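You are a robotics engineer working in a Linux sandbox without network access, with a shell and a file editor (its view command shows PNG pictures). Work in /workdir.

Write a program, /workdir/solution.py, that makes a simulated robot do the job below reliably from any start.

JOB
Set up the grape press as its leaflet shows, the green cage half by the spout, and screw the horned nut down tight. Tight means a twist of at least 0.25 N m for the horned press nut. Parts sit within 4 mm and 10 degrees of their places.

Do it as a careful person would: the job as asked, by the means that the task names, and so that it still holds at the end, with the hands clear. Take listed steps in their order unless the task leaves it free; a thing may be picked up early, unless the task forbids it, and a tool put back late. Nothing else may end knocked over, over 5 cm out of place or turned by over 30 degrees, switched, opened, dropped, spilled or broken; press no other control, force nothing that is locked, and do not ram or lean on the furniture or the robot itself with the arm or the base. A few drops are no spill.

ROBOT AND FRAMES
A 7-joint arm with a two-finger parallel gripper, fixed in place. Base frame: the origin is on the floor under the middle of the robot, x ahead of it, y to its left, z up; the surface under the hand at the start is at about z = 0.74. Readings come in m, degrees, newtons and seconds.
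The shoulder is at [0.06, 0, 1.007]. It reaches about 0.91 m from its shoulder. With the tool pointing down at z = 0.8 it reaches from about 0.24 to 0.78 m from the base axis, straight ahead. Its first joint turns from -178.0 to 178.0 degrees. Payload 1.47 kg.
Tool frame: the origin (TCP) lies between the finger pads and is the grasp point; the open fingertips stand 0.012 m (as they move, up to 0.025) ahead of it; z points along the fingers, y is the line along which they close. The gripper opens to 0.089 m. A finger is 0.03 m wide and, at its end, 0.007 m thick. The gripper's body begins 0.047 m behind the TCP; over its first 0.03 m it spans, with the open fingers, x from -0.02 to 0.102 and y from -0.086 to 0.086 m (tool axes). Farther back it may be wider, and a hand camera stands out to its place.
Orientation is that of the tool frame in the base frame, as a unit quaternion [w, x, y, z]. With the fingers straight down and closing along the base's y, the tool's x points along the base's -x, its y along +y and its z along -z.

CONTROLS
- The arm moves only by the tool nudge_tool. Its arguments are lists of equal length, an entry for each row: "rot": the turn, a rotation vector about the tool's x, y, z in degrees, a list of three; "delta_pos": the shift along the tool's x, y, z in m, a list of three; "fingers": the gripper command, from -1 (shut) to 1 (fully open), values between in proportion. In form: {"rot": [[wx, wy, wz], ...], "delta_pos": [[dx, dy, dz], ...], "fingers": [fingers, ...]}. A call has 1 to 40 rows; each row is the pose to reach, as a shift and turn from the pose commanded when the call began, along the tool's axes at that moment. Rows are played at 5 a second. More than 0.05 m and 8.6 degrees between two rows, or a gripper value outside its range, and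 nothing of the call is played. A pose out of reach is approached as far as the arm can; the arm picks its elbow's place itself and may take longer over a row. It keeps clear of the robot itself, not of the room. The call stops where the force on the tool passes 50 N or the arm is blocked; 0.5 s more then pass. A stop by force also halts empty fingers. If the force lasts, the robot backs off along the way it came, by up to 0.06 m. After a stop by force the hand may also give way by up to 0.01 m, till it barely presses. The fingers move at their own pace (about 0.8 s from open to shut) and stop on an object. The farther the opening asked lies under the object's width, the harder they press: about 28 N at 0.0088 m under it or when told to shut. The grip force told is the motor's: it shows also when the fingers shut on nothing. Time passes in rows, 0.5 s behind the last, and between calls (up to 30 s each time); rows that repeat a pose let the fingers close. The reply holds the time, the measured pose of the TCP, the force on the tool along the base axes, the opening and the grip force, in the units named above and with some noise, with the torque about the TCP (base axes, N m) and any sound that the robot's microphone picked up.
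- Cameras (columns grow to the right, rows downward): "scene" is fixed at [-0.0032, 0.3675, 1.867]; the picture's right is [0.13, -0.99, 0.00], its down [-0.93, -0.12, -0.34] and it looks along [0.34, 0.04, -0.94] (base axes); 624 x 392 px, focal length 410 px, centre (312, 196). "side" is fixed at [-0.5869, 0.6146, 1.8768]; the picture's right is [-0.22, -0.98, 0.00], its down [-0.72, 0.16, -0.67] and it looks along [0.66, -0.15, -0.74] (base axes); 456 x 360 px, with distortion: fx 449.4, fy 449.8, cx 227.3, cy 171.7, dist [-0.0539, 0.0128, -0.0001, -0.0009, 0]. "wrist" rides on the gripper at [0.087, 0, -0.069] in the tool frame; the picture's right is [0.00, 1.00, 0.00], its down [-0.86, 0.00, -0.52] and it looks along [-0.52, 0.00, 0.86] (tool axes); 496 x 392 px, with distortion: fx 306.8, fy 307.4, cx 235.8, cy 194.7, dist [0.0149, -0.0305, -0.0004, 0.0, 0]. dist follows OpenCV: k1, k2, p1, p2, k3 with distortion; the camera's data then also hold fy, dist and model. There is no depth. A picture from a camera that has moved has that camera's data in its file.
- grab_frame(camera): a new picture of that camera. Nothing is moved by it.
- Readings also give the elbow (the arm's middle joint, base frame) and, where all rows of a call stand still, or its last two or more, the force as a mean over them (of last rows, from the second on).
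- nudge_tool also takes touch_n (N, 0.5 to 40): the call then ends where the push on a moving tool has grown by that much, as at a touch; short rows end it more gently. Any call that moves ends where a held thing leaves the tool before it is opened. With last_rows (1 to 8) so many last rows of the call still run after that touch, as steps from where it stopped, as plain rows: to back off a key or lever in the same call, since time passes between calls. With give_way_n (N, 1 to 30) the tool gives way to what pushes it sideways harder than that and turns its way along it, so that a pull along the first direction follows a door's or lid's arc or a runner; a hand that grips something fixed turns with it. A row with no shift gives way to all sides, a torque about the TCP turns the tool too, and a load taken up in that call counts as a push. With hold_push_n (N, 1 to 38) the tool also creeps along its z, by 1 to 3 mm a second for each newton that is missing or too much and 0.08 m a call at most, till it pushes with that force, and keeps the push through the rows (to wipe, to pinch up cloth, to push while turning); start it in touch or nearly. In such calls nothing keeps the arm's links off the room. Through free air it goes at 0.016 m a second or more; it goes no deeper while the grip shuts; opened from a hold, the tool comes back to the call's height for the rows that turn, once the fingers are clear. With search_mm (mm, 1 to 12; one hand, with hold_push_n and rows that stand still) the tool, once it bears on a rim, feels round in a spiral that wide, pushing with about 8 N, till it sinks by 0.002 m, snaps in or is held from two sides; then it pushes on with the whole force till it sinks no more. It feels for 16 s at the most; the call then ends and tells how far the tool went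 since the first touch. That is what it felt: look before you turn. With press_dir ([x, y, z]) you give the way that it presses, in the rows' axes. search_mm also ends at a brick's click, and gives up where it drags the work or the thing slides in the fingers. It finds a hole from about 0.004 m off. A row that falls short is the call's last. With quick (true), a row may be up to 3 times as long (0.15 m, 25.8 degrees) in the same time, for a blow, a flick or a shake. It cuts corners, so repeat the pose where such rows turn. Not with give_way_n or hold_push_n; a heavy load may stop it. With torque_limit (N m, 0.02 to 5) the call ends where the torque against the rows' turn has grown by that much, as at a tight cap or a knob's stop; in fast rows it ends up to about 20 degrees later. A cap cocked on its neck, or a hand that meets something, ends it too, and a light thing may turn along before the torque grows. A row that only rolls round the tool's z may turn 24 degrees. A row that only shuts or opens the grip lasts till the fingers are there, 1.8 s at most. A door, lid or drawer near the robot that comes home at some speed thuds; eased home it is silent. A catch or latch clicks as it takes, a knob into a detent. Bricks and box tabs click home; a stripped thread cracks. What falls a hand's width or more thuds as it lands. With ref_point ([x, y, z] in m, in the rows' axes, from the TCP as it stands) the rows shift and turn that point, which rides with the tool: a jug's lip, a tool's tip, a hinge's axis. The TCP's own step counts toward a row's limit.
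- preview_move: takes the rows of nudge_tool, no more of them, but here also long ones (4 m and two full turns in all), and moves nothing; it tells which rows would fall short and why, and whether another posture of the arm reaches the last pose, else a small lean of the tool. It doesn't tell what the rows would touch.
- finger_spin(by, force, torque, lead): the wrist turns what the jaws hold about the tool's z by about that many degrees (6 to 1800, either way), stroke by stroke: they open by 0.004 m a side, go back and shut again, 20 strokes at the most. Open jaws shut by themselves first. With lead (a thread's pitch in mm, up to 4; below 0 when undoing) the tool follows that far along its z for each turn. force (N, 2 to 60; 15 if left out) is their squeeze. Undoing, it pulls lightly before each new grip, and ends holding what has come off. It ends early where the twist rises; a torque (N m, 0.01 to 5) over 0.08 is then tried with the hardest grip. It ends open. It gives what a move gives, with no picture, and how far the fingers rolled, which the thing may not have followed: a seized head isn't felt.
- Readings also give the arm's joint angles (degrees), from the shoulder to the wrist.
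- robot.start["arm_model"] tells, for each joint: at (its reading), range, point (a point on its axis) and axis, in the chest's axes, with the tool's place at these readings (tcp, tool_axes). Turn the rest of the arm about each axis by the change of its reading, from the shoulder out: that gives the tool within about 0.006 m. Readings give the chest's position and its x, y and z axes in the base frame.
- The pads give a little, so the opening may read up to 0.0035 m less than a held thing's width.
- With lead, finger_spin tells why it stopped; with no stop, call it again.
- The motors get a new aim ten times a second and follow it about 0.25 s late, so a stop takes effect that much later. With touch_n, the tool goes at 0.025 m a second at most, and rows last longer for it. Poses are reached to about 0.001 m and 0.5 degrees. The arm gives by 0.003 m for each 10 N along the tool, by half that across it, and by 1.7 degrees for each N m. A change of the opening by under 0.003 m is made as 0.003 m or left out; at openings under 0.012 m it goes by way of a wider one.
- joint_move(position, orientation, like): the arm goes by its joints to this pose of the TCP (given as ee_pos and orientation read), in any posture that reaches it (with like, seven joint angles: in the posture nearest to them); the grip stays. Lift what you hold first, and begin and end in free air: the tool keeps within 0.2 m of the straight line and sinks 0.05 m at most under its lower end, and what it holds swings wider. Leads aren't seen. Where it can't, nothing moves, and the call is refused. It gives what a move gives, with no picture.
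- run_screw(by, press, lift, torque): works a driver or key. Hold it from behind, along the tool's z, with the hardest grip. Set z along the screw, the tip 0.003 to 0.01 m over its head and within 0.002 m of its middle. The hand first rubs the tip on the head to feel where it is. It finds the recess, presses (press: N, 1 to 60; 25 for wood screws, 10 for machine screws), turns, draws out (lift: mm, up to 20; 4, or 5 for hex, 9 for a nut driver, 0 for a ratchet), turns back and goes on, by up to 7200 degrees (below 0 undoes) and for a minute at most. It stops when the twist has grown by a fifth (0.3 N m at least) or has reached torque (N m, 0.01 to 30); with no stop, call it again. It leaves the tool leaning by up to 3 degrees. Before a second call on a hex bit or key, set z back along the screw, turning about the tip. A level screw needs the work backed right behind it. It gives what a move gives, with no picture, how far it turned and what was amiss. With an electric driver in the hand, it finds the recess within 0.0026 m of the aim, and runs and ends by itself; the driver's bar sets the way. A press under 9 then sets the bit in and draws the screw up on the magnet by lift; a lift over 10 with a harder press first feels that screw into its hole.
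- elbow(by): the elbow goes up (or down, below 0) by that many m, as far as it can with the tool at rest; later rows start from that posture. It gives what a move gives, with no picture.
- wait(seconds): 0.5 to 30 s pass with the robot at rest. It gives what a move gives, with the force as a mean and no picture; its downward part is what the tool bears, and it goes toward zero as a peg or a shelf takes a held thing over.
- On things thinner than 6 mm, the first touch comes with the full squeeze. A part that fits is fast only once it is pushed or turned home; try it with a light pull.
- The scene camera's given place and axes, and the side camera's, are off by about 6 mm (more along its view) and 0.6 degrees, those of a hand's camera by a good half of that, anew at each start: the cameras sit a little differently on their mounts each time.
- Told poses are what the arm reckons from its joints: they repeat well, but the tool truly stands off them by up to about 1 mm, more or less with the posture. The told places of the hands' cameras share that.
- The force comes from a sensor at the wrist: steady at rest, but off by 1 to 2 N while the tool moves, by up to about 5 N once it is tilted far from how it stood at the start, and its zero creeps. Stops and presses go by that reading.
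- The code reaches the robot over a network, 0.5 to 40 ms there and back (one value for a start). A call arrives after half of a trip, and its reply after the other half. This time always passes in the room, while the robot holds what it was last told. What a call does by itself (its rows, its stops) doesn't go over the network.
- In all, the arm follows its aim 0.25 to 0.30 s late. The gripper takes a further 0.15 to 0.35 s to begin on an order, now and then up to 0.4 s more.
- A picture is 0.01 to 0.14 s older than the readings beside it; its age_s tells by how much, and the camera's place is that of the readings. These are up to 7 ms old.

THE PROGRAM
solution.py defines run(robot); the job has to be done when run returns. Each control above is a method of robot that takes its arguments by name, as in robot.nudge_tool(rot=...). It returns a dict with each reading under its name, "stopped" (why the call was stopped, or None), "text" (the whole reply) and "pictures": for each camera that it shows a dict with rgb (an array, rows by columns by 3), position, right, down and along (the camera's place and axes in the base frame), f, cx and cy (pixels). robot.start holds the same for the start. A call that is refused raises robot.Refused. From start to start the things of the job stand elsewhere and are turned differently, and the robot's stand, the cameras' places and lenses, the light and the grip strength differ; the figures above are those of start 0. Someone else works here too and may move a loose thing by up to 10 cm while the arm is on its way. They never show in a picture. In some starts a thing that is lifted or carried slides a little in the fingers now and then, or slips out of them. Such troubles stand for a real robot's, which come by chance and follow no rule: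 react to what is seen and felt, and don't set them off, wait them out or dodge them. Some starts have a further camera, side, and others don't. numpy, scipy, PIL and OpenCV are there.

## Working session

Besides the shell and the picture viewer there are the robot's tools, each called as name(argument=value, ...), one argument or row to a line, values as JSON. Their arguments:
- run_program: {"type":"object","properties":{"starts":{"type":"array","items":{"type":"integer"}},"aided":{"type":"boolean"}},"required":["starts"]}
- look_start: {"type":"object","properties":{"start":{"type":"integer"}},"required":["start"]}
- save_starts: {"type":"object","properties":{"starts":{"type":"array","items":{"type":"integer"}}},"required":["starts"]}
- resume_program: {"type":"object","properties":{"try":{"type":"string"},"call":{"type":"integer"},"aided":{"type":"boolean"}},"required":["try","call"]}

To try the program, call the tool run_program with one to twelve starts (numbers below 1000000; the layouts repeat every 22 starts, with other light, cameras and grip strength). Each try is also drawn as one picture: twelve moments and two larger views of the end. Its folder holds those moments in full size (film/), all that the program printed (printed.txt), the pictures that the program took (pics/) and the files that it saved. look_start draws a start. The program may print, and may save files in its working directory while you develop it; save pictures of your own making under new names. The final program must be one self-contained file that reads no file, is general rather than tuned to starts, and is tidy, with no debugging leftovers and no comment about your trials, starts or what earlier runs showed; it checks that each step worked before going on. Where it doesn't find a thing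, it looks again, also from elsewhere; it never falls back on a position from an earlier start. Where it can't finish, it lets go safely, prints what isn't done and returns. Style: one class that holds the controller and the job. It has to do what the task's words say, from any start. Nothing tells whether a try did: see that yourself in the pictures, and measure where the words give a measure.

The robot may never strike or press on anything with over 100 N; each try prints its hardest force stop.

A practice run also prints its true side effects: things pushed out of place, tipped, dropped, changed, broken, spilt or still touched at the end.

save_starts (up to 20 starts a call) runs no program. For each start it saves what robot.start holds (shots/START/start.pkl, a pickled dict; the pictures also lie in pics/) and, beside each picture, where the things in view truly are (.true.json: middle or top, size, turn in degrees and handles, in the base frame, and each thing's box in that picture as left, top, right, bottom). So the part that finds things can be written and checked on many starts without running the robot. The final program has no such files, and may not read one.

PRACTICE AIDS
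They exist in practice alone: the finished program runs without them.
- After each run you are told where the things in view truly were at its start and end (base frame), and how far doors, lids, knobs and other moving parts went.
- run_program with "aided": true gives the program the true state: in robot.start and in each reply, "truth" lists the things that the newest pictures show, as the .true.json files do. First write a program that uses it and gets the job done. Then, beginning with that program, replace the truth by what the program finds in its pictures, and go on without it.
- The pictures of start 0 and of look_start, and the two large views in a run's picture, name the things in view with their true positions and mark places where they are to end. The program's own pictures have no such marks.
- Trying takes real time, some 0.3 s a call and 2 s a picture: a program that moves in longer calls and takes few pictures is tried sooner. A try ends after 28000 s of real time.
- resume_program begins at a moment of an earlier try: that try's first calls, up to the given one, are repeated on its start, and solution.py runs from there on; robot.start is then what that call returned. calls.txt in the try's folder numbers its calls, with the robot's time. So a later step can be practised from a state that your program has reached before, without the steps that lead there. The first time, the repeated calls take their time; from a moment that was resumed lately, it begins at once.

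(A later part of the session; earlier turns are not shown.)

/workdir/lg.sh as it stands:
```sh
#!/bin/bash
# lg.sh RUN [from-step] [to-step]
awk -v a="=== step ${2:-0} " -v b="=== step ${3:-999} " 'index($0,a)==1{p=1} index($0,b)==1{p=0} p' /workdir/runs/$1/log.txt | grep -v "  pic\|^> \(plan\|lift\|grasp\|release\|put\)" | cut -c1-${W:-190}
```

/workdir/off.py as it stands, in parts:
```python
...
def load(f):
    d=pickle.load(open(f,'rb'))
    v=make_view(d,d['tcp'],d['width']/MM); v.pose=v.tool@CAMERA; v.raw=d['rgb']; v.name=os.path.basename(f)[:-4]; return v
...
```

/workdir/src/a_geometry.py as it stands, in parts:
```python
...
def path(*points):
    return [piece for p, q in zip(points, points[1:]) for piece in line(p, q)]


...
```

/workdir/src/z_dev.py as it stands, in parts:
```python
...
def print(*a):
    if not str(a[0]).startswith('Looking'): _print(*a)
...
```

run_program(
  starts=[2,3,5,7,8,11],
)

```text
start 2: the program ran to its end; ended at 527 s after 266 calls; force stops 0; side effects: wj block1 is still touched; picture: runs/029_start2/film.png
truly, at the start (base frame, m): black-banded cage half middle [0.309, 0.763, 0.781], turned -73.0 degrees; green-banded cage half middle [0.157, 0.641, 0.781], turned -56.0 degrees; half-moon board middle [0.535, 0.421, 0.756], turned -38.0 degrees; half-moon board middle [0.697, 0.213, 0.756], turned -56.0 degrees; press block middle [0.424, 0.3, 0.752], turned 59.0 degrees; press block middle [0.477, 0.244, 0.752], turned 43.0 degrees; press block middle [0.552, 0.235, 0.752], turned 49.0 degrees; press block middle [0.572, 0.179, 0.752], turned 51.0 degrees; press block middle [0.592, 0.124, 0.752], turned 55.0 degrees; press block middle [0.616, 0.04, 0.752], turned 39.0 degrees;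 spindle sleeve middle [0.295, 0.22, 0.77], turned -67.0 degrees; red pressure plate middle [0.113, 0.505, 0.75], turned -54.0 degrees; brass thrust ring middle [0.222, 0.399, 0.744], turned -75.0 degrees; cage pin middle [0.428, 0.144, 0.779], turned -45.0 degrees; cage pin middle [0.459, 0.114, 0.779], turned -45.0 degrees; brass spout strainer middle [0.495, 0.078, 0.775], turned 45.0 degrees
truly, at the end (base frame, m): black-banded cage half middle [0.309, 0.763, 0.781], turned -73.0 degrees; green-banded cage half middle [0.157, 0.641, 0.781], turned -56.0 degrees; half-moon board middle [0.402, 0.47, 0.793], turned -45.0 degrees; half-moon board middle [0.351, 0.421, 0.793], turned 135.0 degrees; press block middle [0.424, 0.3, 0.752], turned 59.0 degrees; press block middle [0.477, 0.244, 0.767], turned 43.0 degrees; press block middle [0.552, 0.235, 0.752], turned 49.0 degrees; press block middle [0.572, 0.179, 0.752], turned 51.0 degrees; press block middle [0.592, 0.124, 0.752], turned 55.0 degrees; press block middle [0.616, 0.04, 0.752], turned 39.0 degrees; spindle sleeve middle [0.374, 0.446, 0.806], turned -172.0 degrees; red pressure plate middle [0.113, 0.505, 0.75], turned -54.0 degrees; brass thrust ring middle [0.222, 0.399, 0.744], turned -75.0 degrees; cage pin middle [0.428, 0.144, 0.779], turned -45.0 degrees; cage pin middle [0.459, 0.114, 0.779], turned -45.0 degrees; brass spout strainer middle [0.292, 0.362, 0.795], turned 135.0 degrees
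giving up: a place is out of reach

start 3: the program ran to its end; ended at 1577 s after 804 calls; force stops 0; side effects: none; picture: runs/029_start3/film.png
truly, at the start (base frame, m): black-banded cage half middle [0.216, 0.715, 0.781], turned -34.0 degrees; green-banded cage half middle [0.178, 0.548, 0.781], turned -52.0 degrees; half-moon board middle [0.534, 0.42, 0.756], turned -60.0 degrees; half-moon board middle [0.713, 0.317, 0.756], turned -25.0 degrees; press block middle [0.432, 0.317, 0.752], turned 50.0 degrees; press block middle [0.443, 0.252, 0.752], turned 33.0 degrees; press block middle [0.537, 0.258, 0.752], turned 38.0 degrees; press block middle [0.549, 0.171, 0.752], turned 34.0 degrees; press block middle [0.584, 0.122, 0.752], turned 43.0 degrees; press block middle [0.637, 0.067, 0.752], turned 46.0 degrees; spindle sleeve middle [0.348, 0.214, 0.77], turned -61.0 degrees; red pressure plate middle [0.096, 0.461, 0.75], turned -54.0 degrees; brass thrust ring middle [0.227, 0.316, 0.744], turned -51.0 degrees; cage pin middle [0.428, 0.144, 0.779], turned -45.0 degrees; cage pin middle [0.459, 0.114, 0.779], turned -45.0 degrees; brass spout strainer middle [0.495, 0.078, 0.775], turned 45.0 degrees
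truly, at the end (base frame, m): black-banded cage half middle [0.402, 0.472, 0.817], turned 135.0 degrees; green-banded cage half middle [0.35, 0.419, 0.817], turned -45.0 degrees; half-moon board middle [0.4, 0.471, 0.792], turned -45.0 degrees; half-moon board middle [0.351, 0.421, 0.792], turned 135.0 degrees; press block middle [0.356, 0.467, 0.802], turned -131.0 degrees; press block middle [0.396, 0.426, 0.802], turned 41.0 degrees; press block middle [0.394, 0.465, 0.826], turned 135.0 degrees; press block middle [0.356, 0.427, 0.826], turned -46.0 degrees; press block middle [0.358, 0.465, 0.85], turned 43.0 degrees; press block middle [0.394, 0.426, 0.85], turned 44.0 degrees; spindle sleeve middle [0.375, 0.446, 0.806], turned -46.0 degrees; red pressure plate middle [0.376, 0.447, 0.872], turned -47.0 degrees; brass thrust ring middle [0.376, 0.446, 0.886], turned -23.0 degrees; cage pin middle [0.444, 0.377, 0.833], turned -180.0 degrees; cage pin middle [0.307, 0.514, 0.833], turned -30.0 degrees; brass spout strainer middle [0.291, 0.362, 0.795], turned -45.0 degrees
The press is set up and tight.

start 5: the program ran to its end; ended at 2167 s after 1074 calls; force stops 0; side effects: none; picture: runs/029_start5/film.png
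truly, at the start (base frame, m): black-banded cage half middle [0.19, 0.761, 0.781], turned -26.0 degrees; green-banded cage half middle [0.05, 0.703, 0.781], turned -43.0 degrees; half-moon board middle [0.47, 0.476, 0.756], turned -46.0 degrees; half-moon board middle [0.623, 0.273, 0.756], turned -37.0 degrees; press block middle [0.317, 0.313, 0.752], turned 63.0 degrees; press block middle [0.409, 0.308, 0.752], turned 45.0 degrees; press block middle [0.455, 0.29, 0.752], turned 46.0 degrees; press block middle [0.472, 0.235, 0.752], turned 36.0 degrees; press block middle [0.513, 0.193, 0.752], turned 40.0 degrees; press block middle [0.594, 0.144, 0.752], turned 47.0 degrees; spindle sleeve middle [0.279, 0.395, 0.77], turned -11.0 degrees; red pressure plate middle [0.003, 0.542, 0.75], turned -47.0 degrees; brass thrust ring middle [0.18, 0.508, 0.744], turned -57.0 degrees; cage pin middle [0.358, 0.215, 0.779], turned -45.0 degrees; cage pin middle [0.388, 0.185, 0.779], turned -45.0 degrees; brass spout strainer middle [0.424, 0.148, 0.775], turned 45.0 degrees
truly, at the end (base frame, m): black-banded cage half middle [0.332, 0.541, 0.817], turned 135.0 degrees; green-banded cage half middle [0.279, 0.49, 0.817], turned -45.0 degrees; half-moon board middle [0.329, 0.541, 0.792], turned -44.0 degrees; half-moon board middle [0.28, 0.492, 0.792], turned 135.0 degrees; press block middle [0.326, 0.496, 0.802], turned 42.0 degrees; press block middle [0.324, 0.536, 0.826], turned 133.0 degrees; press block middle [0.285, 0.537, 0.802], turned -132.0 degrees; press block middle [0.283, 0.499, 0.826], turned 134.0 degrees; press block middle [0.288, 0.537, 0.85], turned 42.0 degrees; press block middle [0.322, 0.499, 0.85], turned -130.0 degrees; spindle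 sleeve middle [0.305, 0.517, 0.806], turned 94.0 degrees; red pressure plate middle [0.304, 0.517, 0.871], turned -48.0 degrees; brass thrust ring middle [0.305, 0.517, 0.886], turned -150.0 degrees; cage pin middle [0.374, 0.447, 0.833], turned -164.0 degrees; cage pin middle [0.238, 0.584, 0.833], turned 45.0 degrees; brass spout strainer middle [0.22, 0.433, 0.796], turned -45.0 degrees
The press is set up and tight.

start 7: the program ran to its end; ended at 355 s after 177 calls; force stops 0; side effects: none; picture: runs/029_start7/film.png
truly, at the start (base frame, m): black-banded cage half middle [0.617, 0.223, 0.781], turned -96.0 degrees; green-banded cage half middle [0.48, 0.252, 0.781], turned -100.0 degrees; half-moon board middle [0.613, -0.157, 0.756], turned -90.0 degrees; half-moon board middle [0.654, -0.402, 0.756], turned -84.0 degrees; press block middle [0.401, -0.139, 0.752], turned -23.0 degrees; press block middle [0.489, -0.199, 0.752], turned 2.0 degrees; press block middle [0.469, -0.261, 0.752], turned 13.0 degrees; press block middle [0.51, -0.321, 0.752], turned 0.0 degrees; press block middle [0.459, -0.382, 0.752], turned 5.0 degrees; press block middle [0.405, -0.457, 0.752], turned 37.0 degrees; spindle sleeve middle [0.309, -0.095, 0.77], turned -61.0 degrees; red pressure plate middle [0.332, 0.205, 0.75], turned -99.0 degrees; brass thrust ring middle [0.416, 0.073, 0.744], turned -116.0 degrees; cage pin middle [0.355, -0.251, 0.779], turned -90.0 degrees; cage pin middle [0.355, -0.294, 0.779], turned -90.0 degrees; brass spout strainer middle [0.355, -0.345, 0.775], turned 0.0 degrees
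truly, at the end (base frame, m): black-banded cage half middle [0.617, 0.223, 0.781], turned -96.0 degrees; green-banded cage half middle [0.48, 0.252, 0.781], turned -100.0 degrees; half-moon board middle [0.565, 0.0, 0.793], turned -90.0 degrees; half-moon board middle [0.576, -0.429, 0.756], turned -82.0 degrees; press block middle [0.401, -0.139, 0.752], turned -23.0 degrees; press block middle [0.489, -0.199, 0.752], turned 2.0 degrees; press block middle [0.469, -0.261, 0.752], turned 13.0 degrees; press block middle [0.51, -0.321, 0.752], turned 0.0 degrees; press block middle [0.459, -0.382, 0.752], turned 5.0 degrees; press block middle [0.405, -0.457, 0.752], turned 37.0 degrees; spindle sleeve middle [0.531, 0.001, 0.806], turned -46.0 degrees; red pressure plate middle [0.332, 0.205, 0.75], turned -99.0 degrees; brass thrust ring middle [0.416, 0.073, 0.744], turned -116.0 degrees; cage pin middle [0.355, -0.251, 0.779], turned -90.0 degrees; cage pin middle [0.355, -0.294, 0.779], turned -90.0 degrees; brass spout strainer middle [0.413, 0.0, 0.795], turned 90.0 degrees
giving up: no way was found to take the board

start 8: the program ran to its end; ended at 1679 s after 859 calls; force stops 0; side effects: none; picture: runs/029_start8/film.png
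truly, at the start (base frame, m): black-banded cage half middle [0.298, 0.627, 0.781], turned -53.0 degrees; green-banded cage half middle [0.171, 0.565, 0.781], turned -51.0 degrees; half-moon board middle [0.519, 0.371, 0.756], turned -41.0 degrees; half-moon board middle [0.745, 0.225, 0.756], turned -79.0 degrees; press block middle [0.449, 0.29, 0.752], turned 39.0 degrees; press block middle [0.482, 0.238, 0.752], turned 48.0 degrees; press block middle [0.525, 0.217, 0.752], turned 46.0 degrees; press block middle [0.563, 0.185, 0.752], turned 40.0 degrees; press block middle [0.601, 0.131, 0.752], turned 40.0 degrees; press block middle [0.639, 0.043, 0.752], turned 26.0 degrees; spindle sleeve middle [0.357, 0.295, 0.77], turned -25.0 degrees; red pressure plate middle [0.101, 0.478, 0.75], turned -47.0 degrees; brass thrust ring middle [0.247, 0.429, 0.744], turned -80.0 degrees; cage pin middle [0.428, 0.144, 0.779], turned -45.0 degrees; cage pin middle [0.459, 0.114, 0.779], turned -45.0 degrees; brass spout strainer middle [0.495, 0.078, 0.775], turned 45.0 degrees
truly, at the end (base frame, m): black-banded cage half middle [0.401, 0.472, 0.817], turned 135.0 degrees; green-banded cage half middle [0.349, 0.42, 0.817], turned -45.0 degrees; half-moon board middle [0.4, 0.47, 0.792], turned -45.0 degrees; half-moon board middle [0.35, 0.42, 0.792], turned 135.0 degrees; press block middle [0.397, 0.425, 0.802], turned 42.0 degrees; press block middle [0.355, 0.465, 0.802], turned -139.0 degrees; press block middle [0.393, 0.465, 0.826], turned 135.0 degrees; press block middle [0.357, 0.425, 0.826], turned -45.0 degrees; press block middle [0.357, 0.465, 0.85], turned 45.0 degrees; press block middle [0.395, 0.426, 0.85], turned 45.0 degrees; spindle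 sleeve middle [0.376, 0.446, 0.806], turned -25.0 degrees; red pressure plate middle [0.375, 0.444, 0.872], turned 135.0 degrees; brass thrust ring middle [0.375, 0.445, 0.886], turned -21.0 degrees; cage pin middle [0.443, 0.377, 0.833], turned -180.0 degrees; cage pin middle [0.307, 0.513, 0.833], turned 45.0 degrees; brass spout strainer middle [0.29, 0.361, 0.795], turned -45.0 degrees
The press is set up and tight.

start 11: the program ran to its end; ended at 377 s after 181 calls; force stops 0; side effects: none; picture: runs/029_start11/film.png
truly, at the start (base frame, m): black-banded cage half middle [0.276, 0.688, 0.781], turned -60.0 degrees; green-banded cage half middle [0.152, 0.613, 0.781], turned -40.0 degrees; half-moon board middle [0.575, 0.383, 0.756], turned -75.0 degrees; half-moon board middle [0.71, 0.239, 0.756], turned -48.0 degrees; press block middle [0.441, 0.313, 0.752], turned 64.0 degrees; press block middle [0.497, 0.267, 0.752], turned 45.0 degrees; press block middle [0.516, 0.214, 0.752], turned 52.0 degrees; press block middle [0.555, 0.18, 0.752], turned 38.0 degrees; press block middle [0.626, 0.161, 0.752], turned 35.0 degrees; press block middle [0.589, 0.012, 0.752], turned 33.0 degrees; spindle sleeve middle [0.378, 0.229, 0.77], turned -41.0 degrees; red pressure plate middle [0.076, 0.45, 0.75], turned -51.0 degrees; brass thrust ring middle [0.222, 0.364, 0.744], turned -32.0 degrees; cage pin middle [0.428, 0.144, 0.779], turned -45.0 degrees; cage pin middle [0.459, 0.114, 0.779], turned -45.0 degrees; brass spout strainer middle [0.495, 0.078, 0.775], turned 45.0 degrees
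truly, at the end (base frame, m): black-banded cage half middle [0.276, 0.688, 0.781], turned -60.0 degrees; green-banded cage half middle [0.152, 0.613, 0.781], turned -40.0 degrees; half-moon board middle [0.544, 0.397, 0.756], turned -69.0 degrees; half-moon board middle [0.4, 0.47, 0.793], turned -45.0 degrees; press block middle [0.441, 0.313, 0.752], turned 64.0 degrees; press block middle [0.497, 0.267, 0.752], turned 45.0 degrees; press block middle [0.516, 0.214, 0.752], turned 52.0 degrees; press block middle [0.555, 0.18, 0.752], turned 38.0 degrees; press block middle [0.626, 0.161, 0.752], turned 35.0 degrees; press block middle [0.589, 0.012, 0.752], turned 33.0 degrees; spindle sleeve middle [0.376, 0.446, 0.806], turned -41.0 degrees; red pressure plate middle [0.076, 0.45, 0.75], turned -51.0 degrees; brass thrust ring middle [0.222, 0.364, 0.744], turned -32.0 degrees; cage pin middle [0.428, 0.144, 0.779], turned -45.0 degrees; cage pin middle [0.459, 0.114, 0.779], turned -45.0 degrees; brass spout strainer middle [0.291, 0.362, 0.796], turned -45.0 degrees
giving up: no way was found to take the board
```

```bash
cd /workdir; python3 sm.py 029; ./lg.sh 029_start2 4 | head -60
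```

```text
029_start2 last step 4 | s2 slide 6/2; 
  s4@168 p38 ! carry: a place is out of reach; 
  s4@211 p46 ! carry: a place is out of reach; 
  s4@253 p54 ! carry: a place is out of reach
029_start3 last step 17 | 
  s11@376 p74 ! grasp: the fingers closed to 0 mm on the green; hunt green 0.75 (0.56; next 0.45) at [-54 -251 0|-8 0 -0] pics 78 centre [  67. -212.]; hunt block 0.33 (0.39; next 0.31) at [40 -191 -17|-90 0 -3] pics 78 centre [ -1. -30.]; hunt black 0.23 (0.42; next 0.00) at [-1 -0 35|-179 -0 0] pics 78 centre [-0. -1.]
029_start5 last step 17 | s0 slide 7/0; 
  s4@169 p38 ! carry: the block slipped out of the fingers; hunt block 1.30 (0.92; next 0.37) at [73 150 -0|-174 -0 0] pics 42 centre [ 52. 148.]; s5 slide 8/3; s7 slide 8/2; 
  s8@316 p65 ! carry: the block slipped out of the fingers; hunt block 1.14 (0.76; next 0.46) at [41 220 -0|178 -0 -2] pics 69 centre [ 33. 177.]; s10 staged; 
  s10@407 p83 ! inspect: the black does not show in the fingers as it should; hunt black 0.69 (0.54; next 0.65) at [-131 -252 0|27 0 0] pics 87 centre [ -92. -254.]; s10 staged; 
  s12@534 p116 ! put: the pin did not go down to its seat; s15 staged
029_start7 last step 3 | s0 slide 3/0; 
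  s3@134 p31 ! grasp: the fingers closed to 0 mm on the board; hunt board 1.26 (0.84; next 1.14) at [-10 433 13|-171 -0 179] pics 35 centre [-123.  402.]; 
  s3@162 p35 ! plan: no way was found to take the board; 
  s3@177 p39 ! plan: no way was found to take the board
029_start8 last step 17 | s3 staged; s10 slide 4/0; s15 staged
029_start11 last step 3 | 
  s2@103 p26 ! carry: the board slipped out of the fingers; hunt board 1.21 (0.82; next 1.05) at [-54 140 13|156 -1 -179] pics 30 centre [-82. 128.]; 
  s3@166 p36 ! plan: no way was found to take the board; 
  s3@181 p40 ! plan: no way was found to take the board
=== step 4 after call 168
> fit_in block of layer 1
  plan block [70.5 214.0 0.0|177.9 0.0 0.0] lean 16 app None pads [29.  0. 20.] [ 0. 16.] tcp 40.2 open 38 cost 11.1 seat [0.0 28.8 50.2|4.0 0.0 0.0]
  (plan took 4.8s cpu)
  refit block 0.91 n112 [-0.06 -0.14 -0.15  0.    0.   -0.01] -> [70.7 214.0 -0.1|177.9 0.0 0.0]
  178 nudge4 t363.3 [35.8 215.4 40.9|177.9 16.0 -179.8] F[0.1, 0.4, 0.5] w24.0 
  grasp block 0.79 n79 [-1.01 -0.82  0.03 -0.   -0.02 -0.47]
! carry: a place is out of reach
! put: a place is out of reach
! fit_in: a place is out of reach
=== step r after call 182
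> recover
> let_go
  way 21 71,213,21 71,213,21 71,213,21 71,213,21 71,213,21 71,213,21 71,213,21 71,213,21
  fits [ 0.81 ] press 0.00 n5 [0. 0. 0. 0. 0. 0.] inhand [-1.2  0.1  1.   0.1 -0.1  0.2] -> held [71.9 214.0 21.8|177.6 0.2 -0.1]
  190 nudge12 t389.6 [35.4 216.0 40.7|177.9 16.1 -179.8] F[-0.1, 0.1, 0.6] w24.0 touch_n=3 STOP stopped in row 12: the force on the tool changed by as much 
  fits [ 0.78 ] press 0.00 n0 [0. 0. 0. 0. 0. 0.] inhand [-1.2  0.1  1.1  0.1 -0.   0.2] -> held [71.7 214.5 -0.2|177.6 0.0 0.2]
  to do 13
# recovered, missing []
=== step 4 after call 211
> fit_in block of layer 1
  plan block [49.3 327.8 0.0|-173.8 0.0 0.0] lean 16 app None pads [-29.   0.  20.] [180.  16.] tcp 40.2 open 38 cost 11.8 seat [0.0 28.8 50.2|-176.0 0.0 0.0]
  (plan took 4.3s cpu)
  refit block 0.85 n112 [ 0.21 -0.67 -0.04  0.    0.   -0.09] -> [49.7 328.4 -0.0|-173.9 0.0 0.0]
  220 nudge4 t443.6 [83.7 332.1 40.6|6.2 16.3 179.9] F[-0.3, 0.0, 0.4] w24.0 
  grasp block 0.82 n80 [-0.08 -0.22 -0.04  0.12 -0.09 -0.16]
! carry: a place is out of reach
! put: a place is out of reach
! fit_in: a place is out of reach
=== step r after call 224
> recover
> let_go
  way 21 50,328,21 49,328,21 49,328,22 49,328,22 49,328,22 49,328,22 49,328,21 49,328,21
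  fits [ 0.78 ] press 0.00 n0 [0. 0. 0. 0. 0. 0.] inhand [ 0.8 -0.   0.4  0.1 -0.3  0.1] -> held [49.5 329.0 21.6|-174.0 -0.5 -0.2]
  232 nudge11 t469.9 [83.3 332.3 40.5|6.0 16.2 179.7] F[-0.4, 0.0, 0.6] w24.0 touch_n=3 STOP stopped in row 11: the force on the tool changed by as much 
  fits [ 0.79 ] press 0.00 n0 [0. 0. 0. 0. 0. 0.] inhand [ 0.7 -0.   0.7  0.1 -0.4  0.1] -> held [49.1 328.6 -0.0|-173.9 -0.3 -0.0]
  refit sleeve 0.00 n0 [0. 0. 0. 0. 0. 0.] -> [-0.8 -0.9 36.1|29.8 0.0 0.0]
  to do 13
# recovered, missing []
=== step 4 after call 253
> fit_in block of layer 1
  plan block [70.4 213.7 0.0|177.9 0.0 0.0] lean 16 app None pads [29.  0. 20.] [ 0. 16.] tcp 40.2 open 38 cost 11.8 seat [0.0 28.8 50.2|4.0 0.0 0.0]
  (plan took 4.4s cpu)
  refit block 0.92 n112 [ 0.34 -0.39 -0.14  0.    0.    0.07] -> [70.5 214.3 -0.1|178.0 0.0 0.0]
  262 nudge4 t523.8 [35.4 215.2 39.8|177.8 16.0 179.8] F[0.2, 0.1, 0.4] w24.0 
  grasp block 0.79 n79 [-0.53 -0.52 -0.01  0.04 -0.05  0.15]
! carry: a place is out of reach
! put: a place is out of reach
! fit_in: a place is out of reach
=== step end
    press [0.0 -0.0 0.0|-0.0 0.0 0.0] 
    leaflet [0.0 -0.0 0.0|-0.0 0.0 0.0] 
    green [-20.4 -284.7 0.0|-11.4 0.0 0.0] 
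    black [-210.2 -253.3 0.0|-28.2 0.0 0.0] 
    block [68.4 137.1 0.0|-165.7 0.0 0.0] 
    block [116.0 456.9 0.0|174.2 0.0 0.0] 
    block [74.3 380.3 0.0|-170.0 0.0 0.0] 
    block [23.6 273.0 0.0|-175.6 0.0 0.0] 
    rack [175.1 298.8 0.0|-90.0 0.0 0.0] 
    plate [143.0 -226.7 0.0|-99.5 0.0 0.0] 
```

```bash
cd /workdir && for r in 029_start5 029_start11 027_start*; do r=${r#runs/}; grep -h -B8 "^! carry: the .* slipped" runs/$r/log.txt 2>/dev/null | grep "way\|plan \|STOP" | cut -c1-170; done; ./lg.sh 029_start5 10 13 | cut -c1-170 | head -90
```

```text
  way 19 135,152,21 120,144,21 97,145,21 82,149,21 60,151,21 45,143,49 22,109,72 0,38,83
  way 36 83,375,21 71,363,21 59,323,21 47,261,21 35,187,21 23,107,72 11,29,203 0,-37,202
  way 20 -67,169,21 -62,149,21 -54,120,72 -45,93,72 -39,76,72 -30,51,72 -21,25,72 -14,0,117
  way 29 57,323,16 60,318,16 70,277,16 82,214,16 90,141,67 89,72,78 73,20,90 37,0,90
  way 27 216,102,16 191,90,16 157,74,16 124,58,34 99,46,67 66,30,120 33,15,197 0,0,198
  way 38 126,457,16 109,407,16 92,367,16 75,330,16 54,281,16 37,227,16 20,156,20 0,37,114
=== step 10 after call 407
> fit_in black cage half
  plan black [-128.3 -266.7 0.0|18.8 0.0 0.0] lean 30 app None pads [76.5  0.  72. ] [90. 30.] tcp 83.2 open 25 cost -1.0 seat [11.4 177.8 0.0|60.0 0.0 0.0]
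  (plan took 34.1s cpu)
  refit black 0.75 n284 [ 0.1  -1.59 -0.22  0.    0.   -0.21] -> [-127.3 -265.5 -0.2|18.6 0.0 0.0]
  418 nudge4 t870.5 [-56.6 -234.9 82.9|108.8 30.1 179.9] F[-0.5, 0.5, 0.0] w13.5 
  grasp black 0.39 n274 [-0.56 -0.95  0.12 -0.03 -0.11 -1.04]
  way 40 -125,-264,21 -145,-169,21 -156,-69,72 -153,0,77 -134,68,139 -105,113,132 -55,153,79 11,177,22
  423 nudge40 t882.8 [-10.5 212.4 164.3|142.1 25.8 178.9] F[-0.6, 0.1, -3.1] w10.8 
! inspect: the black does not show in the fingers as it should
! put: the black does not show in the fingers as it should
! fit_in: the black does not show in the fingers as it should
=== step r after call 426
> recover
> let_go
  way 43 11,177,22 -50,154,77 -98,117,129 -132,68,150 -151,6,82 -156,-67,72 -147,-160,22 -125,-265,21
  430 nudge19 t909.1 [-57.3 -234.8 107.9|109.1 29.8 -179.8] F[1.8, -2.6, 5.5] w10.5 
! inspect: the black does not show in the fingers as it should
! put: the black does not show in the fingers as it should
  433 nudge35 t911.6 [-57.7 -235.0 107.4|109.3 29.9 -179.7] F[0.1, -0.1, -0.6] w10.5 touch_n=4 STOP stopped in row 3: the force on the tool changed by as much a
# hunt black 0.69 (0.54; next 0.65) at [-131.6 -252.4 0.1|27.8 0.0 0.2] pics 87 centre [ -92. -254.]
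  refit strainer 0.00 n0 [0. 0. 0. 0. 0. 0.] -> [120.0 -1.2 36.2|178.0 -1.2 -0.6]
  refit sleeve 0.00 n0 [0. 0. 0. 0. 0. 0.] -> [-0.6 0.0 36.1|-120.1 0.0 0.0]
  refit block 0.00 n0 [0. 0. 0. 0. 0. 0.] -> [-1.2 28.5 50.1|176.6 0.0 0.0]
  refit block 0.43 n98 [ 0.8  -0.74  0.03  0.    0.   -0.13] -> [0.1 -28.2 50.1|3.7 0.0 0.0]
  refit block 0.55 n48 [ 1.29 -1.41  0.05  0.    0.    0.5 ] -> [27.6 -1.1 74.1|-89.3 0.0 0.0]
  refit block 0.00 n0 [0. 0. 0. 0. 0. 0.] -> [-0.6 26.6 98.1|-0.2 0.0 0.0]
  to do 7
# recovered, missing []
  (recover took 53.9s cpu)
=== step 10 after call 449
> fit_in black cage half
  plan black [-131.5 -252.6 0.0|27.8 0.0 0.0] lean 30 app None pads [ 75.56 -11.97  72.  ] [-99. -30.] tcp 83.2 open 25 cost -1.0 seat [11.4 177.8 0.0|60.0 0.0 0.0]
  (plan took 34.6s cpu)
  refit black 0.64 n532 [-0.16 -0.33 -0.06  0.    0.    0.04] -> [-131.2 -252.5 -0.1|27.8 0.0 0.0]
  459 nudge4 t984.9 [-61.0 -221.9 83.2|-71.4 -29.9 -179.8] F[-1.5, 0.1, -0.4] w13.5 
  grasp black 0.51 n326 [ 0.49 -2.01  0.03  0.03 -0.06 -1.13]
  462 nudge3 t987.2 [-61.2 -222.0 85.2|-71.2 -29.9 -179.9] F[-0.8, 0.9, -3.3] w13.5 
  way 39 -130,-250,21 -149,-156,21 -158,-72,94 -153,12,105 -136,69,125 -99,122,129 -56,154,77 11,177,22
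  465 nudge6 t999.0 [53.6 240.4 104.9|-37.9 -29.7 -179.7] F[-1.0, 0.2, -3.4] w13.5 
  fits [ 0.55 ] press 0.48 n99 [-0.7   0.08  0.09  0.    0.    0.  ] inhand [ 0.5 -1.5 -0.1 -0.8  1.7  0.6] -> held [13.3 175.7 22.6|60.4 0.3 -1.4]
  470 nudge13 t1005.4 [53.3 239.8 83.9|-38.2 -28.6 -179.6] F[-0.7, 0.4, -3.0] w13.5 touch_n=3 STOP stopped in row 9: the force on the tool changed by as much a
  fits [ 0.56 ] press 0.30 n46 [-0.2   0.26  0.09  0.    0.    0.  ] inhand [ 0.5 -1.5 -0.  -0.9  1.6  0.6] -> held [11.4 177.4 0.9|60.1 0.1 0.1]
  refit black 0.66 n536 [ 0.29  0.52  0.05  0.    0.   -0.09] -> [11.0 177.3 0.0|60.0 0.0 0.0]
=== step 10 after call 478
> fit_in black cage half
  plan black [11.0 177.3 0.0|60.0 0.0 0.0] lean 0 app None pads [76.5  0.  72. ] [90.  0.] tcp 85.0 open 25 cost 2.4 seat [-0.0 0.0 36.2|180.0 0.0 0.0]
  refit black 0.54 n522 [ 0.24  0.22 -0.04  0.    0.   -0.01] -> [10.7 177.3 -0.0|60.0 0.0 0.0]
  488 nudge4 t1036.4 [49.1 244.0 85.3|150.1 -0.0 -179.8] F[-0.3, 1.7, -0.4] w12.4 
  grasp black 0.40 n356 [ 0.48 -0.86 -0.02 -0.1   0.16 -0.62]
  way 28 11,178,21 6,151,21 -10,118,21 -32,89,21 -50,63,72 -58,40,72 -46,19,72 -8,0,72
  fits [ 0.46 ] press 0.65 n205 [-0.71  0.12 -0.04  0.    0.    0.  ] inhand [-0.2  0.8  0.6 -0.6  0.6  0.2] -> held [-8.9 -0.9 71.4|-179.9 -0.5 0.7]
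  498 nudge12 t1055.8 [-75.5 -1.2 121.3|-89.7 0.3 -179.5] F[-0.3, 0.8, -1.8] w12.4 touch_n=3 STOP stopped in row 12: the force on the tool changed by as much 
  fits [ 0.46 ] press 0.69 n171 [-0.72  0.18 -0.09  0.    0.    0.  ] inhand [ 0.1  0.7  0.3 -0.5  0.3  0.1] -> held [0.0 -0.9 36.0|-179.7 -0.1 -0.1]
  refit black 0.59 n486 [-0.5  -0.42 -0.03  0.    0.   -0.12] -> [0.8 -1.1 36.2|-179.8 0.0 0.0]
=== step 11 after call 506
> fit_in green cage half
  plan green [10.8 -313.4 0.0|1.9 0.0 0.0] lean 0 app None pads [76.5  0.  72. ] [-90.   0.] tcp 85.0 open 25 cost 2.3 seat [-0.0 0.0 36.2|-0.0 0.0 0.0]
  refit green 0.62 n547 [-0.21  0.   -0.04  0.    0.   -0.01] -> [11.0 -313.5 -0.0|1.9 0.0 0.0]
  516 nudge4 t1083.9 [87.3 -311.0 85.1|-88.2 -0.0 179.9] F[0.2, 0.7, -0.1] w12.7 
  grasp green 0.46 n363 [-0.44 -0.99 -0.01 -0.13 -0.19 -0.27]
  way 28 12,-313,21 43,-302,21 73,-261,21 88,-200,30 90,-130,72 78,-65,96 52,-18,96 11,0,72
  fits [ 0.54 ] press 0.74 n280 [-0.63  0.19 -0.2   0.    0.    0.  ] inhand [ 0.1 -0.9  0.6  0.3 -0.2  0.2] -> held [12.0 -0.5 71.8|0.2 -0.1 -0.0]
  526 nudge12 t1103.7 [76.4 -0.9 121.3|-89.6 -0.1 179.8] F[-0.1, 0.9, -2.2] w12.7 touch_n=3 STOP stopped in row 12: the force on the tool changed by as much 
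  fits [ 0.5 ] press 0.69 n231 [-0.75  0.06 -0.26  0.    0.    0.  ] inhand [ 0.  -0.9  0.7  0.4 -0.2  0.1] -> held [0.4 -1.4 35.9|0.3 -0.1 0.1]
  refit green 0.64 n522 [-0.01 -0.26  0.09  0.    0.   -0.1 ] -> [0.6 -1.3 36.3|0.2 0.0 0.0]
=== step 12 after call 534
> fit_in first pin
  plan pin [175.8 251.1 0.0|135.0 0.0 0.0] lean 0 app None pads [ 0.  0. 71.] [-90.   0.] tcp 79.1 open 30 cost 3.3 seat [0.0 96.0 54.6|-0.0 0.0 0.0]
  (plan took 12.0s cpu)
  refit pin 0.55 n40 [ 0.12 -0.19  0.    0.22 -0.    0.  ] -> [175.9 251.3 0.0|135.0 -0.0 0.2]
  544 nudge4 t1147.2 [172.8 248.2 79.2|45.0 -0.1 179.8] F[-0.2, 0.9, -0.8] w15.7 
  grasp pin 0.57 n44 [-0.13  1.01  0.01 -0.03  0.    0.  ]
  way 52 175,249,51 151,228,51 127,207,21 103,186,21 75,161,21 51,140,21 27,119,25 0,95,122
  fits [ 0.83 ] press 0.55 n74 [-0.16  0.2   0.02  0.    0.    0.  ] inhand [-1.5  0.1  0.3 -0.4 -1.3  0. ] -> held [-1.1 97.6 122.0|0.1 0.3 1.0]
  556 nudge12 t1173.8 [-0.8 99.2 157.9|-89.9 -1.2 -179.6] F[-0.1, 0.8, -0.3] w15.7 touch_n=8 STOP stopped in row 9: the force on the tool changed by as much a
  557 nudge40 t1175.4 [-0.9 99.3 157.9|-89.9 -1.2 -179.6] F[0.0, 0.9, -0.2] w15.7 touch_n=3 STOP stopped in row 5: the force on the tool changed by as much a
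  fits [ 0.72 ] press 0.25 n38 [-0.16  0.03 -0.01  0.    0.    0.  ] inhand [-1.5 -0.1  0.4 -0.1 -1.5  0. ] -> held [-0.5 96.0 78.5|0.1 -0.3 0.3]
  fits [ 0.85 ] press 0.40 n70 [ 0.07  0.19 -0.02  0.    0.    0.  ] inhand [-1.6 -0.1  0.5  0.5 -2.1  0. ] -> held [0.9 97.1 112.9|0.1 -0.8 0.9]
  566 nudge12 t1188.3 [-0.5 99.9 157.7|-89.9 -1.8 179.5] F[-0.2, 0.7, -0.3] w15.7 touch_n=8 STOP stopped in row 9: the force on the tool changed by as much a
  567 nudge40 t1189.8 [0.2 99.9 157.7|-89.9 -1.8 179.5] F[-0.2, 1.1, -0.1] w15.7 touch_n=3 STOP stopped in row 5: the force on the tool changed by as much a
  fits [ 0.72 ] press 0.24 n38 [-0.28 -0.03  0.    0.    0.    0.  ] inhand [-1.6 -0.1  0.4  0.7 -2.   0. ] -> held [0.4 96.5 78.3|0.1 -0.1 0.2]
  fits [ 0.84 ] press 0.46 n72 [-0.1  -0.02  0.02  0.    0.    0.  ] inhand [-1.6 -0.1  0.5  1.  -2.2  0. ] -> held [1.0 96.6 113.3|0.1 -0.4 0.4]
  576 nudge12 t1202.7 [-1.5 100.3 157.6|-89.9 -2.4 179.1] F[-0.4, 0.6, -0.3] w15.7 touch_n=8 STOP stopped in row 9: the force on the tool changed by as much a
  577 nudge40 t1204.2 [-0.8 100.3 157.6|-89.9 -2.4 179.0] F[-0.1, 1.0, 0.0] w15.7 touch_n=3 STOP stopped in row 5: the force on the tool changed by as much a
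  fits [ 0.74 ] press 0.20 n36 [-0.17  0.04 -0.01  0.    0.    0.  ] inhand [-1.7 -0.1  0.3  1.2 -2.1  0. ] -> held [-0.7 96.4 78.5|0.1 -0.2 -0.3]
  fits [ 0.84 ] press 0.46 n86 [0.06 0.14 0.01 0.   0.   0.  ] inhand [-1.7 -0.1  0.5  1.3 -2.3  0. ] -> held [-0.5 96.4 113.6|0.1 -0.3 -0.1]
  586 nudge12 t1217.3 [0.0 97.9 157.5|-89.9 -2.5 178.5] F[-0.4, 0.7, -0.2] w15.7 touch_n=8 STOP stopped in row 9: the force on the tool changed by as much a
  587 nudge40 t1218.8 [-0.1 98.0 157.5|-89.9 -2.5 178.5] F[-0.3, 0.8, -0.2] w15.7 touch_n=3 STOP stopped in row 4: the force on the tool changed by as much a
  fits [ 0.78 ] press 0.19 n39 [-0.1  -0.03  0.    0.    0.    0.  ] inhand [-2.  -0.1  0.7  1.4 -3.   0. ] -> held [-0.4 95.3 77.8|0.1 0.1 0.6]
```

```bash
cd /workdir && ./lg.sh 029_start5 12 14 | cut -c1-175 | tail -n +25 | grep -v "refit \(block\|sleeve\|strainer\)" | head -50
```

```text
  fits [ 0.88 ] press 0.48 n71 [-0.2   0.32 -0.03  0.    0.    0.  ] inhand [-2.  -0.1  0.7  1.5 -3.3  0. ] -> held [-0.1 96.1 113.4|0.1 -0.0 0.8]
  596 nudge12 t1231.8 [-0.8 98.7 157.6|-89.9 -3.1 178.7] F[-0.1, 0.6, -0.5] w15.7 touch_n=8 STOP stopped in row 9: the force on the tool changed by as much a
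  597 nudge40 t1233.2 [-1.0 98.5 157.6|-89.9 -3.1 178.7] F[-0.1, 0.7, -0.4] w15.7 touch_n=3 STOP stopped in row 5: the force on the tool changed by as much a
  fits [ 0.79 ] press 0.20 n38 [-0.16 -0.09  0.01  0.    0.    0.  ] inhand [-2.1 -0.   0.5  1.7 -3.3  0. ] -> held [-0.9 95.3 78.2|0.1 -0.3 0.2]
  fits [ 0.9 ] press 0.55 n75 [-0.06  0.18 -0.02  0.    0.    0.  ] inhand [-2.1 -0.   0.6  1.7 -3.5  0. ] -> held [-0.5 95.4 113.0|0.1 -0.3 0.4]
  606 nudge12 t1246.4 [0.6 100.1 157.0|-89.7 -3.8 178.2] F[-0.4, 0.7, -0.2] w15.7 touch_n=8 STOP stopped in row 9: the force on the tool changed by as much a
  607 nudge40 t1247.9 [1.5 100.1 157.0|-89.7 -3.8 178.2] F[0.0, 0.9, -0.3] w15.7 touch_n=3 STOP stopped in row 5: the force on the tool changed by as much a
  fits [ 0.74 ] press 0.21 n42 [-0.1  -0.2   0.03  0.    0.    0.  ] inhand [-2.1  0.   0.4  1.6 -3.6  0. ] -> held [0.9 96.7 77.7|0.1 0.2 -0.1]
! put: the pin did not go down to its seat
! fit_in: the pin did not go down to its seat
=== step r after call 610
> recover
> let_go
  way 52 2,97,122 25,118,66 49,139,21 75,160,21 103,184,21 126,204,21 149,225,51 175,250,51
  fits [ 0.74 ] press 0.38 n13 [0.   0.01 0.   0.   0.   0.  ] inhand [-2.1  0.1  0.1  1.5 -3.6  0. ] -> held [173.8 250.0 51.7|135.1 0.2 0.3]
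  621 nudge14 t1284.5 [172.7 247.8 78.2|45.2 -3.3 178.1] F[-0.2, 0.7, -0.8] w15.7 touch_n=3 STOP stopped in row 12: the force on the tool changed by as much 
  fits [ 0.56 ] press 0.00 n1 [0. 0. 0. 0. 0. 0.] inhand [-2.   0.1  0.   1.4 -3.8  0. ] -> held [175.4 249.3 -0.7|135.1 0.4 0.4]
  refit board 0.00 n0 [0. 0. 0. 0. 0. 0.] -> [-0.9 -0.4 35.8|179.7 0.0 0.0]
  refit board 0.00 n3 [0. 0. 0. 0. 0. 0.] -> [-0.0 -1.0 35.9|0.5 0.0 0.0]
  refit black 0.37 n30 [-0.44  0.37  0.01  0.    0.   -0.07] -> [0.9 -1.7 36.2|-179.9 0.0 0.0]
  refit green 0.49 n288 [ 0.77 -0.31 -0.1   0.    0.   -0.46] -> [0.3 -0.6 36.2|-0.2 0.0 0.0]
  to do 5
# recovered, missing []
=== step 12 after call 642
> fit_in first pin
  plan pin [175.8 247.9 0.0|135.1 0.0 0.0] lean 0 app None pads [ 0.  0. 71.] [-105.    0.] tcp 79.1 open 30 cost 3.3 seat [0.0 96.0 54.6|15.0 0.0 0.0]
  (plan took 11.5s cpu)
  refit pin 0.63 n39 [ 0.44  0.25  0.01 -0.61 -0.53  0.  ] -> [175.3 248.0 0.0|135.1 -0.5 -0.6]
  651 nudge4 t1347.0 [170.7 244.5 79.2|30.3 0.2 180.0] F[0.2, 0.7, -1.0] w15.7 
  grasp pin 0.43 n43 [ 0.25 -0.2  -0.    0.01 -0.01  0.  ]
  way 55 176,247,51 153,227,51 126,205,21 100,182,21 77,162,21 52,140,21 26,118,68 0,96,122
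  fits [ 0.82 ] press 0.51 n74 [-0.15  0.22  0.    0.    0.    0.  ] inhand [ 0.6 -0.2  1.6  0.2  0.8 -0. ] -> held [0.1 95.6 120.5|14.8 -0.2 -0.2]
  663 nudge12 t1374.2 [-0.3 100.9 160.0|-90.3 0.6 179.6] F[0.2, 1.0, -0.7] w15.7 touch_n=8 STOP stopped in row 9: the force on the tool changed by as much a
  664 nudge40 t1375.8 [-0.3 100.9 160.0|-90.3 0.6 179.7] F[0.2, 0.9, -0.5] w15.7 touch_n=3 STOP stopped in row 5: the force on the tool changed by as much a
  fits [ 0.61 ] press 0.29 n39 [-0.31 -0.03 -0.01  0.    0.    0.  ] inhand [ 0.6 -0.3  1.3  0.5  1.1 -0. ] -> held [0.0 94.8 79.5|14.8 0.1 -0.5]
  fits [ 0.83 ] press 0.37 n66 [-0.18  0.01  0.01  0.    0.    0.  ] inhand [ 0.4 -0.3  2.2  1.   0.7 -0. ] -> held [0.8 95.9 112.2|14.8 -0.6 -0.2]
  673 nudge12 t1388.9 [-0.8 101.0 159.8|-90.3 0.5 179.2] F[0.1, 0.8, -0.9] w15.7 touch_n=8 STOP stopped in row 9: the force on the tool changed by as much a
  674 nudge40 t1390.4 [-0.8 101.0 159.8|-90.3 0.5 179.2] F[0.6, 1.2, -0.7] w15.7 touch_n=3 STOP stopped in row 5: the force on the tool changed by as much a
  fits [ 0.74 ] press 0.29 n38 [-0.22 -0.04  0.01  0.    0.    0.  ] inhand [ 0.3 -0.3  2.   1.2  0.6 -0. ] -> held [-0.3 95.7 78.7|14.8 -0.3 -0.2]
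  fits [ 0.84 ] press 0.38 n65 [-0.2   0.17 -0.    0.    0.    0.  ] inhand [ 0.3 -0.2  1.8  1.7  0.7 -0. ] -> held [0.0 95.4 114.1|14.8 -0.8 -0.4]
  684 nudge14 t1407.3 [-0.3 102.3 135.2|-90.2 0.9 178.4] F[0.2, 1.0, -0.8] w15.7 touch_n=3 STOP stopped in row 12: the force on the tool changed by as much 
  fits [ 0.73 ] press 0.46 n33 [-0.26  0.   -0.04  0.    0.    0.  ] inhand [ 0.3 -0.1  1.7  1.8  0.7 -0. ] -> held [-0.4 97.5 54.3|14.8 -0.1 0.3]
  refit pin 0.66 n37 [ 0.44  0.71 -0.    0.34 -0.78  0.  ] -> [-1.3 97.0 54.6|14.8 0.7 0.5]
=== step 13 after call 692
> fit_in second pin
  plan pin [174.9 293.2 0.0|135.0 0.0 0.0] lean 0 app None pads [ 0.  0. 71.] [45.  0.] tcp 79.1 open 30 cost 2.7 seat [0.0 -96.0 54.6|-135.0 0.0 0.0]
  (plan took 13.2s cpu)
  refit pin 0.79 n43 [ 0.   -0.52 -0.   -0.92 -0.2   0.  ] -> [175.3 293.6 -0.0|135.0 -0.2 -0.9]
  702 nudge4 t1449.1 [170.1 292.6 79.3|-180.0 0.1 179.9] F[0.1, 0.9, -0.9] w15.7 
  grasp pin 0.63 n41 [-0.43 -1.    0.01  0.   -0.03  0.  ]
```

```bash
cd /workdir && cat exp.py x4.py; python3 -c "
import json;d=json.load(open('shots/5/pics/000_scene.true.json')) if __import__('os').path.exists('shots/5/pics/000_scene.true.json') else None;print(str(d)[:600])"; ls shots/5 shots/5/pics
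```

```text
"""exp.py RUN step FILE : resume with an experiment function"""
import sys,pickle
src=''.join(open(f'/workdir/src/{n}.py').read() for n in ('a_geometry','b_vision','c_find','d_plan','e_job','z_dev'))
blob=open(f'/workdir/runs/{sys.argv[1]}/state{sys.argv[2]}.pk','rb').read()
print('resume at call',pickle.loads(blob)['n_calls'])
src+=f'\nRESUME={blob!r}\nLAST=99\n'+open(sys.argv[3]).read()+'''
def run(robot):
    global JOB
    JOB = job = Dev(robot)
    restore(job, RESUME)
    try: experiment(job)
    except RuntimeError as e: print('failed:', e)
    except KeyboardInterrupt: pass
    finally: job.flush()
'''
open('/workdir/solution.py','w').write(src)
def experiment(j):
    j.aim=j.tool; j.fingers=52
    nut=next(t for t in j.things if t.name=='nut'); way=j.grips['nut'][0]
    nut.pose=j.press.pose@frame(0,0,149.9,-72)
    for rep in range(2):
        pose=nut.pose@way.tool
        j.go(raised(pose,45))
        axis=j.take_nut(nut,pose)
        out=[]
        for k in range(16):
            j.turn(axis,3,1); j.call('wait',seconds=0.5)
            m=j.reading['moment'][2]; out.append('%.0f:%.2f'%(heading((inv(nut.pose)@j.tool)[:,0]),m))
            if abs(m)>(0.3,0.6)[rep]: break
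        log('EXP',*out, j.width, j.reading['grip_force'])
        j.set_fingers(52); j.aim=j.tool; j.go(raised(j.aim,45),12)
    j.take_nut(nut,nut.pose@way.tool); j.set_fingers(52); j.go(raised(j.aim,60),12)
{'time_s': 0.0, 'things': [{'name': 'black-banded cage half', 'centre': [0.19, 0.761, 0.781], 'size': [0.208, 0.09, 0.082], 'yaw': -26.0, 'tilt': 0, 'foot_top_z': [0.74, 0.822], 'box': [226, 262, 260, 327]}, {'name': 'green-banded cage half', 'centre': [0.05, 0.703, 0.781], 'size': [0.208, 0.09, 0.082], 'yaw': -43.0, 'tilt': 0, 'foot_top_z': [0.74, 0.822], 'box': [268, 281, 300, 351]}, {'name': 'half-moon board', 'centre': [0.47, 0.476, 0.756], 'size': [0.136, 0.067, 0.033], 'yaw': -46.0, 'tilt': 0, 'foot_top_z': [0.74, 0.773], 'box': [254, 155, 276, 191]}, {'name': 'half-moon board', 'centre'
shots/5:
pics
start.pkl

shots/5/pics:
000_scene.json
000_scene.png
000_scene.true.json
000_side.json
000_side.png
000_side.true.json
000_wrist.json
000_wrist.png
000_wrist.true.json
```

```bash
cd /workdir && awk '/=== step 12 /{p=1} p&&/  pic/{printf "%s ", $2} /=== step 13/{exit}' runs/029_start5/log.txt; cat mos.py; python3 mos.py v/a.png 2 0.62 029_start5/102 029_start5/105 029_start5/106 029_start5/119
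```

```text
103 104 105 106 107 108 109 110 111 112 113 114 115 116 117 118 119 120 121 122 123 124 125 126 127 128 129 130 131 """mos.py out cols scale file..."""
import sys,cv2,numpy as np
out,cols,sc=sys.argv[1],int(sys.argv[2]),float(sys.argv[3])
ims=[]
for f in sys.argv[4:]:
    box=None
    if ':' in f: f,b=f.split(':'); box=[int(x) for x in b.split(',')]
    r,p=f.split('/'); im=cv2.imread(f'/workdir/runs/{r}/p{int(p):03d}.jpg')
    if box: im=im[box[1]:box[3],box[0]:box[2]]
    im=cv2.resize(im,None,fx=sc,fy=sc,interpolation=cv2.INTER_AREA); cv2.putText(im,f,(4,14),0,0.45,(0,255,255),1); ims.append(im)
while len(ims)%cols: ims.append(ims[0]*0)
cv2.imwrite(out,np.vstack([np.hstack(ims[k:k+cols]) for k in range(0,len(ims),cols)]))
```

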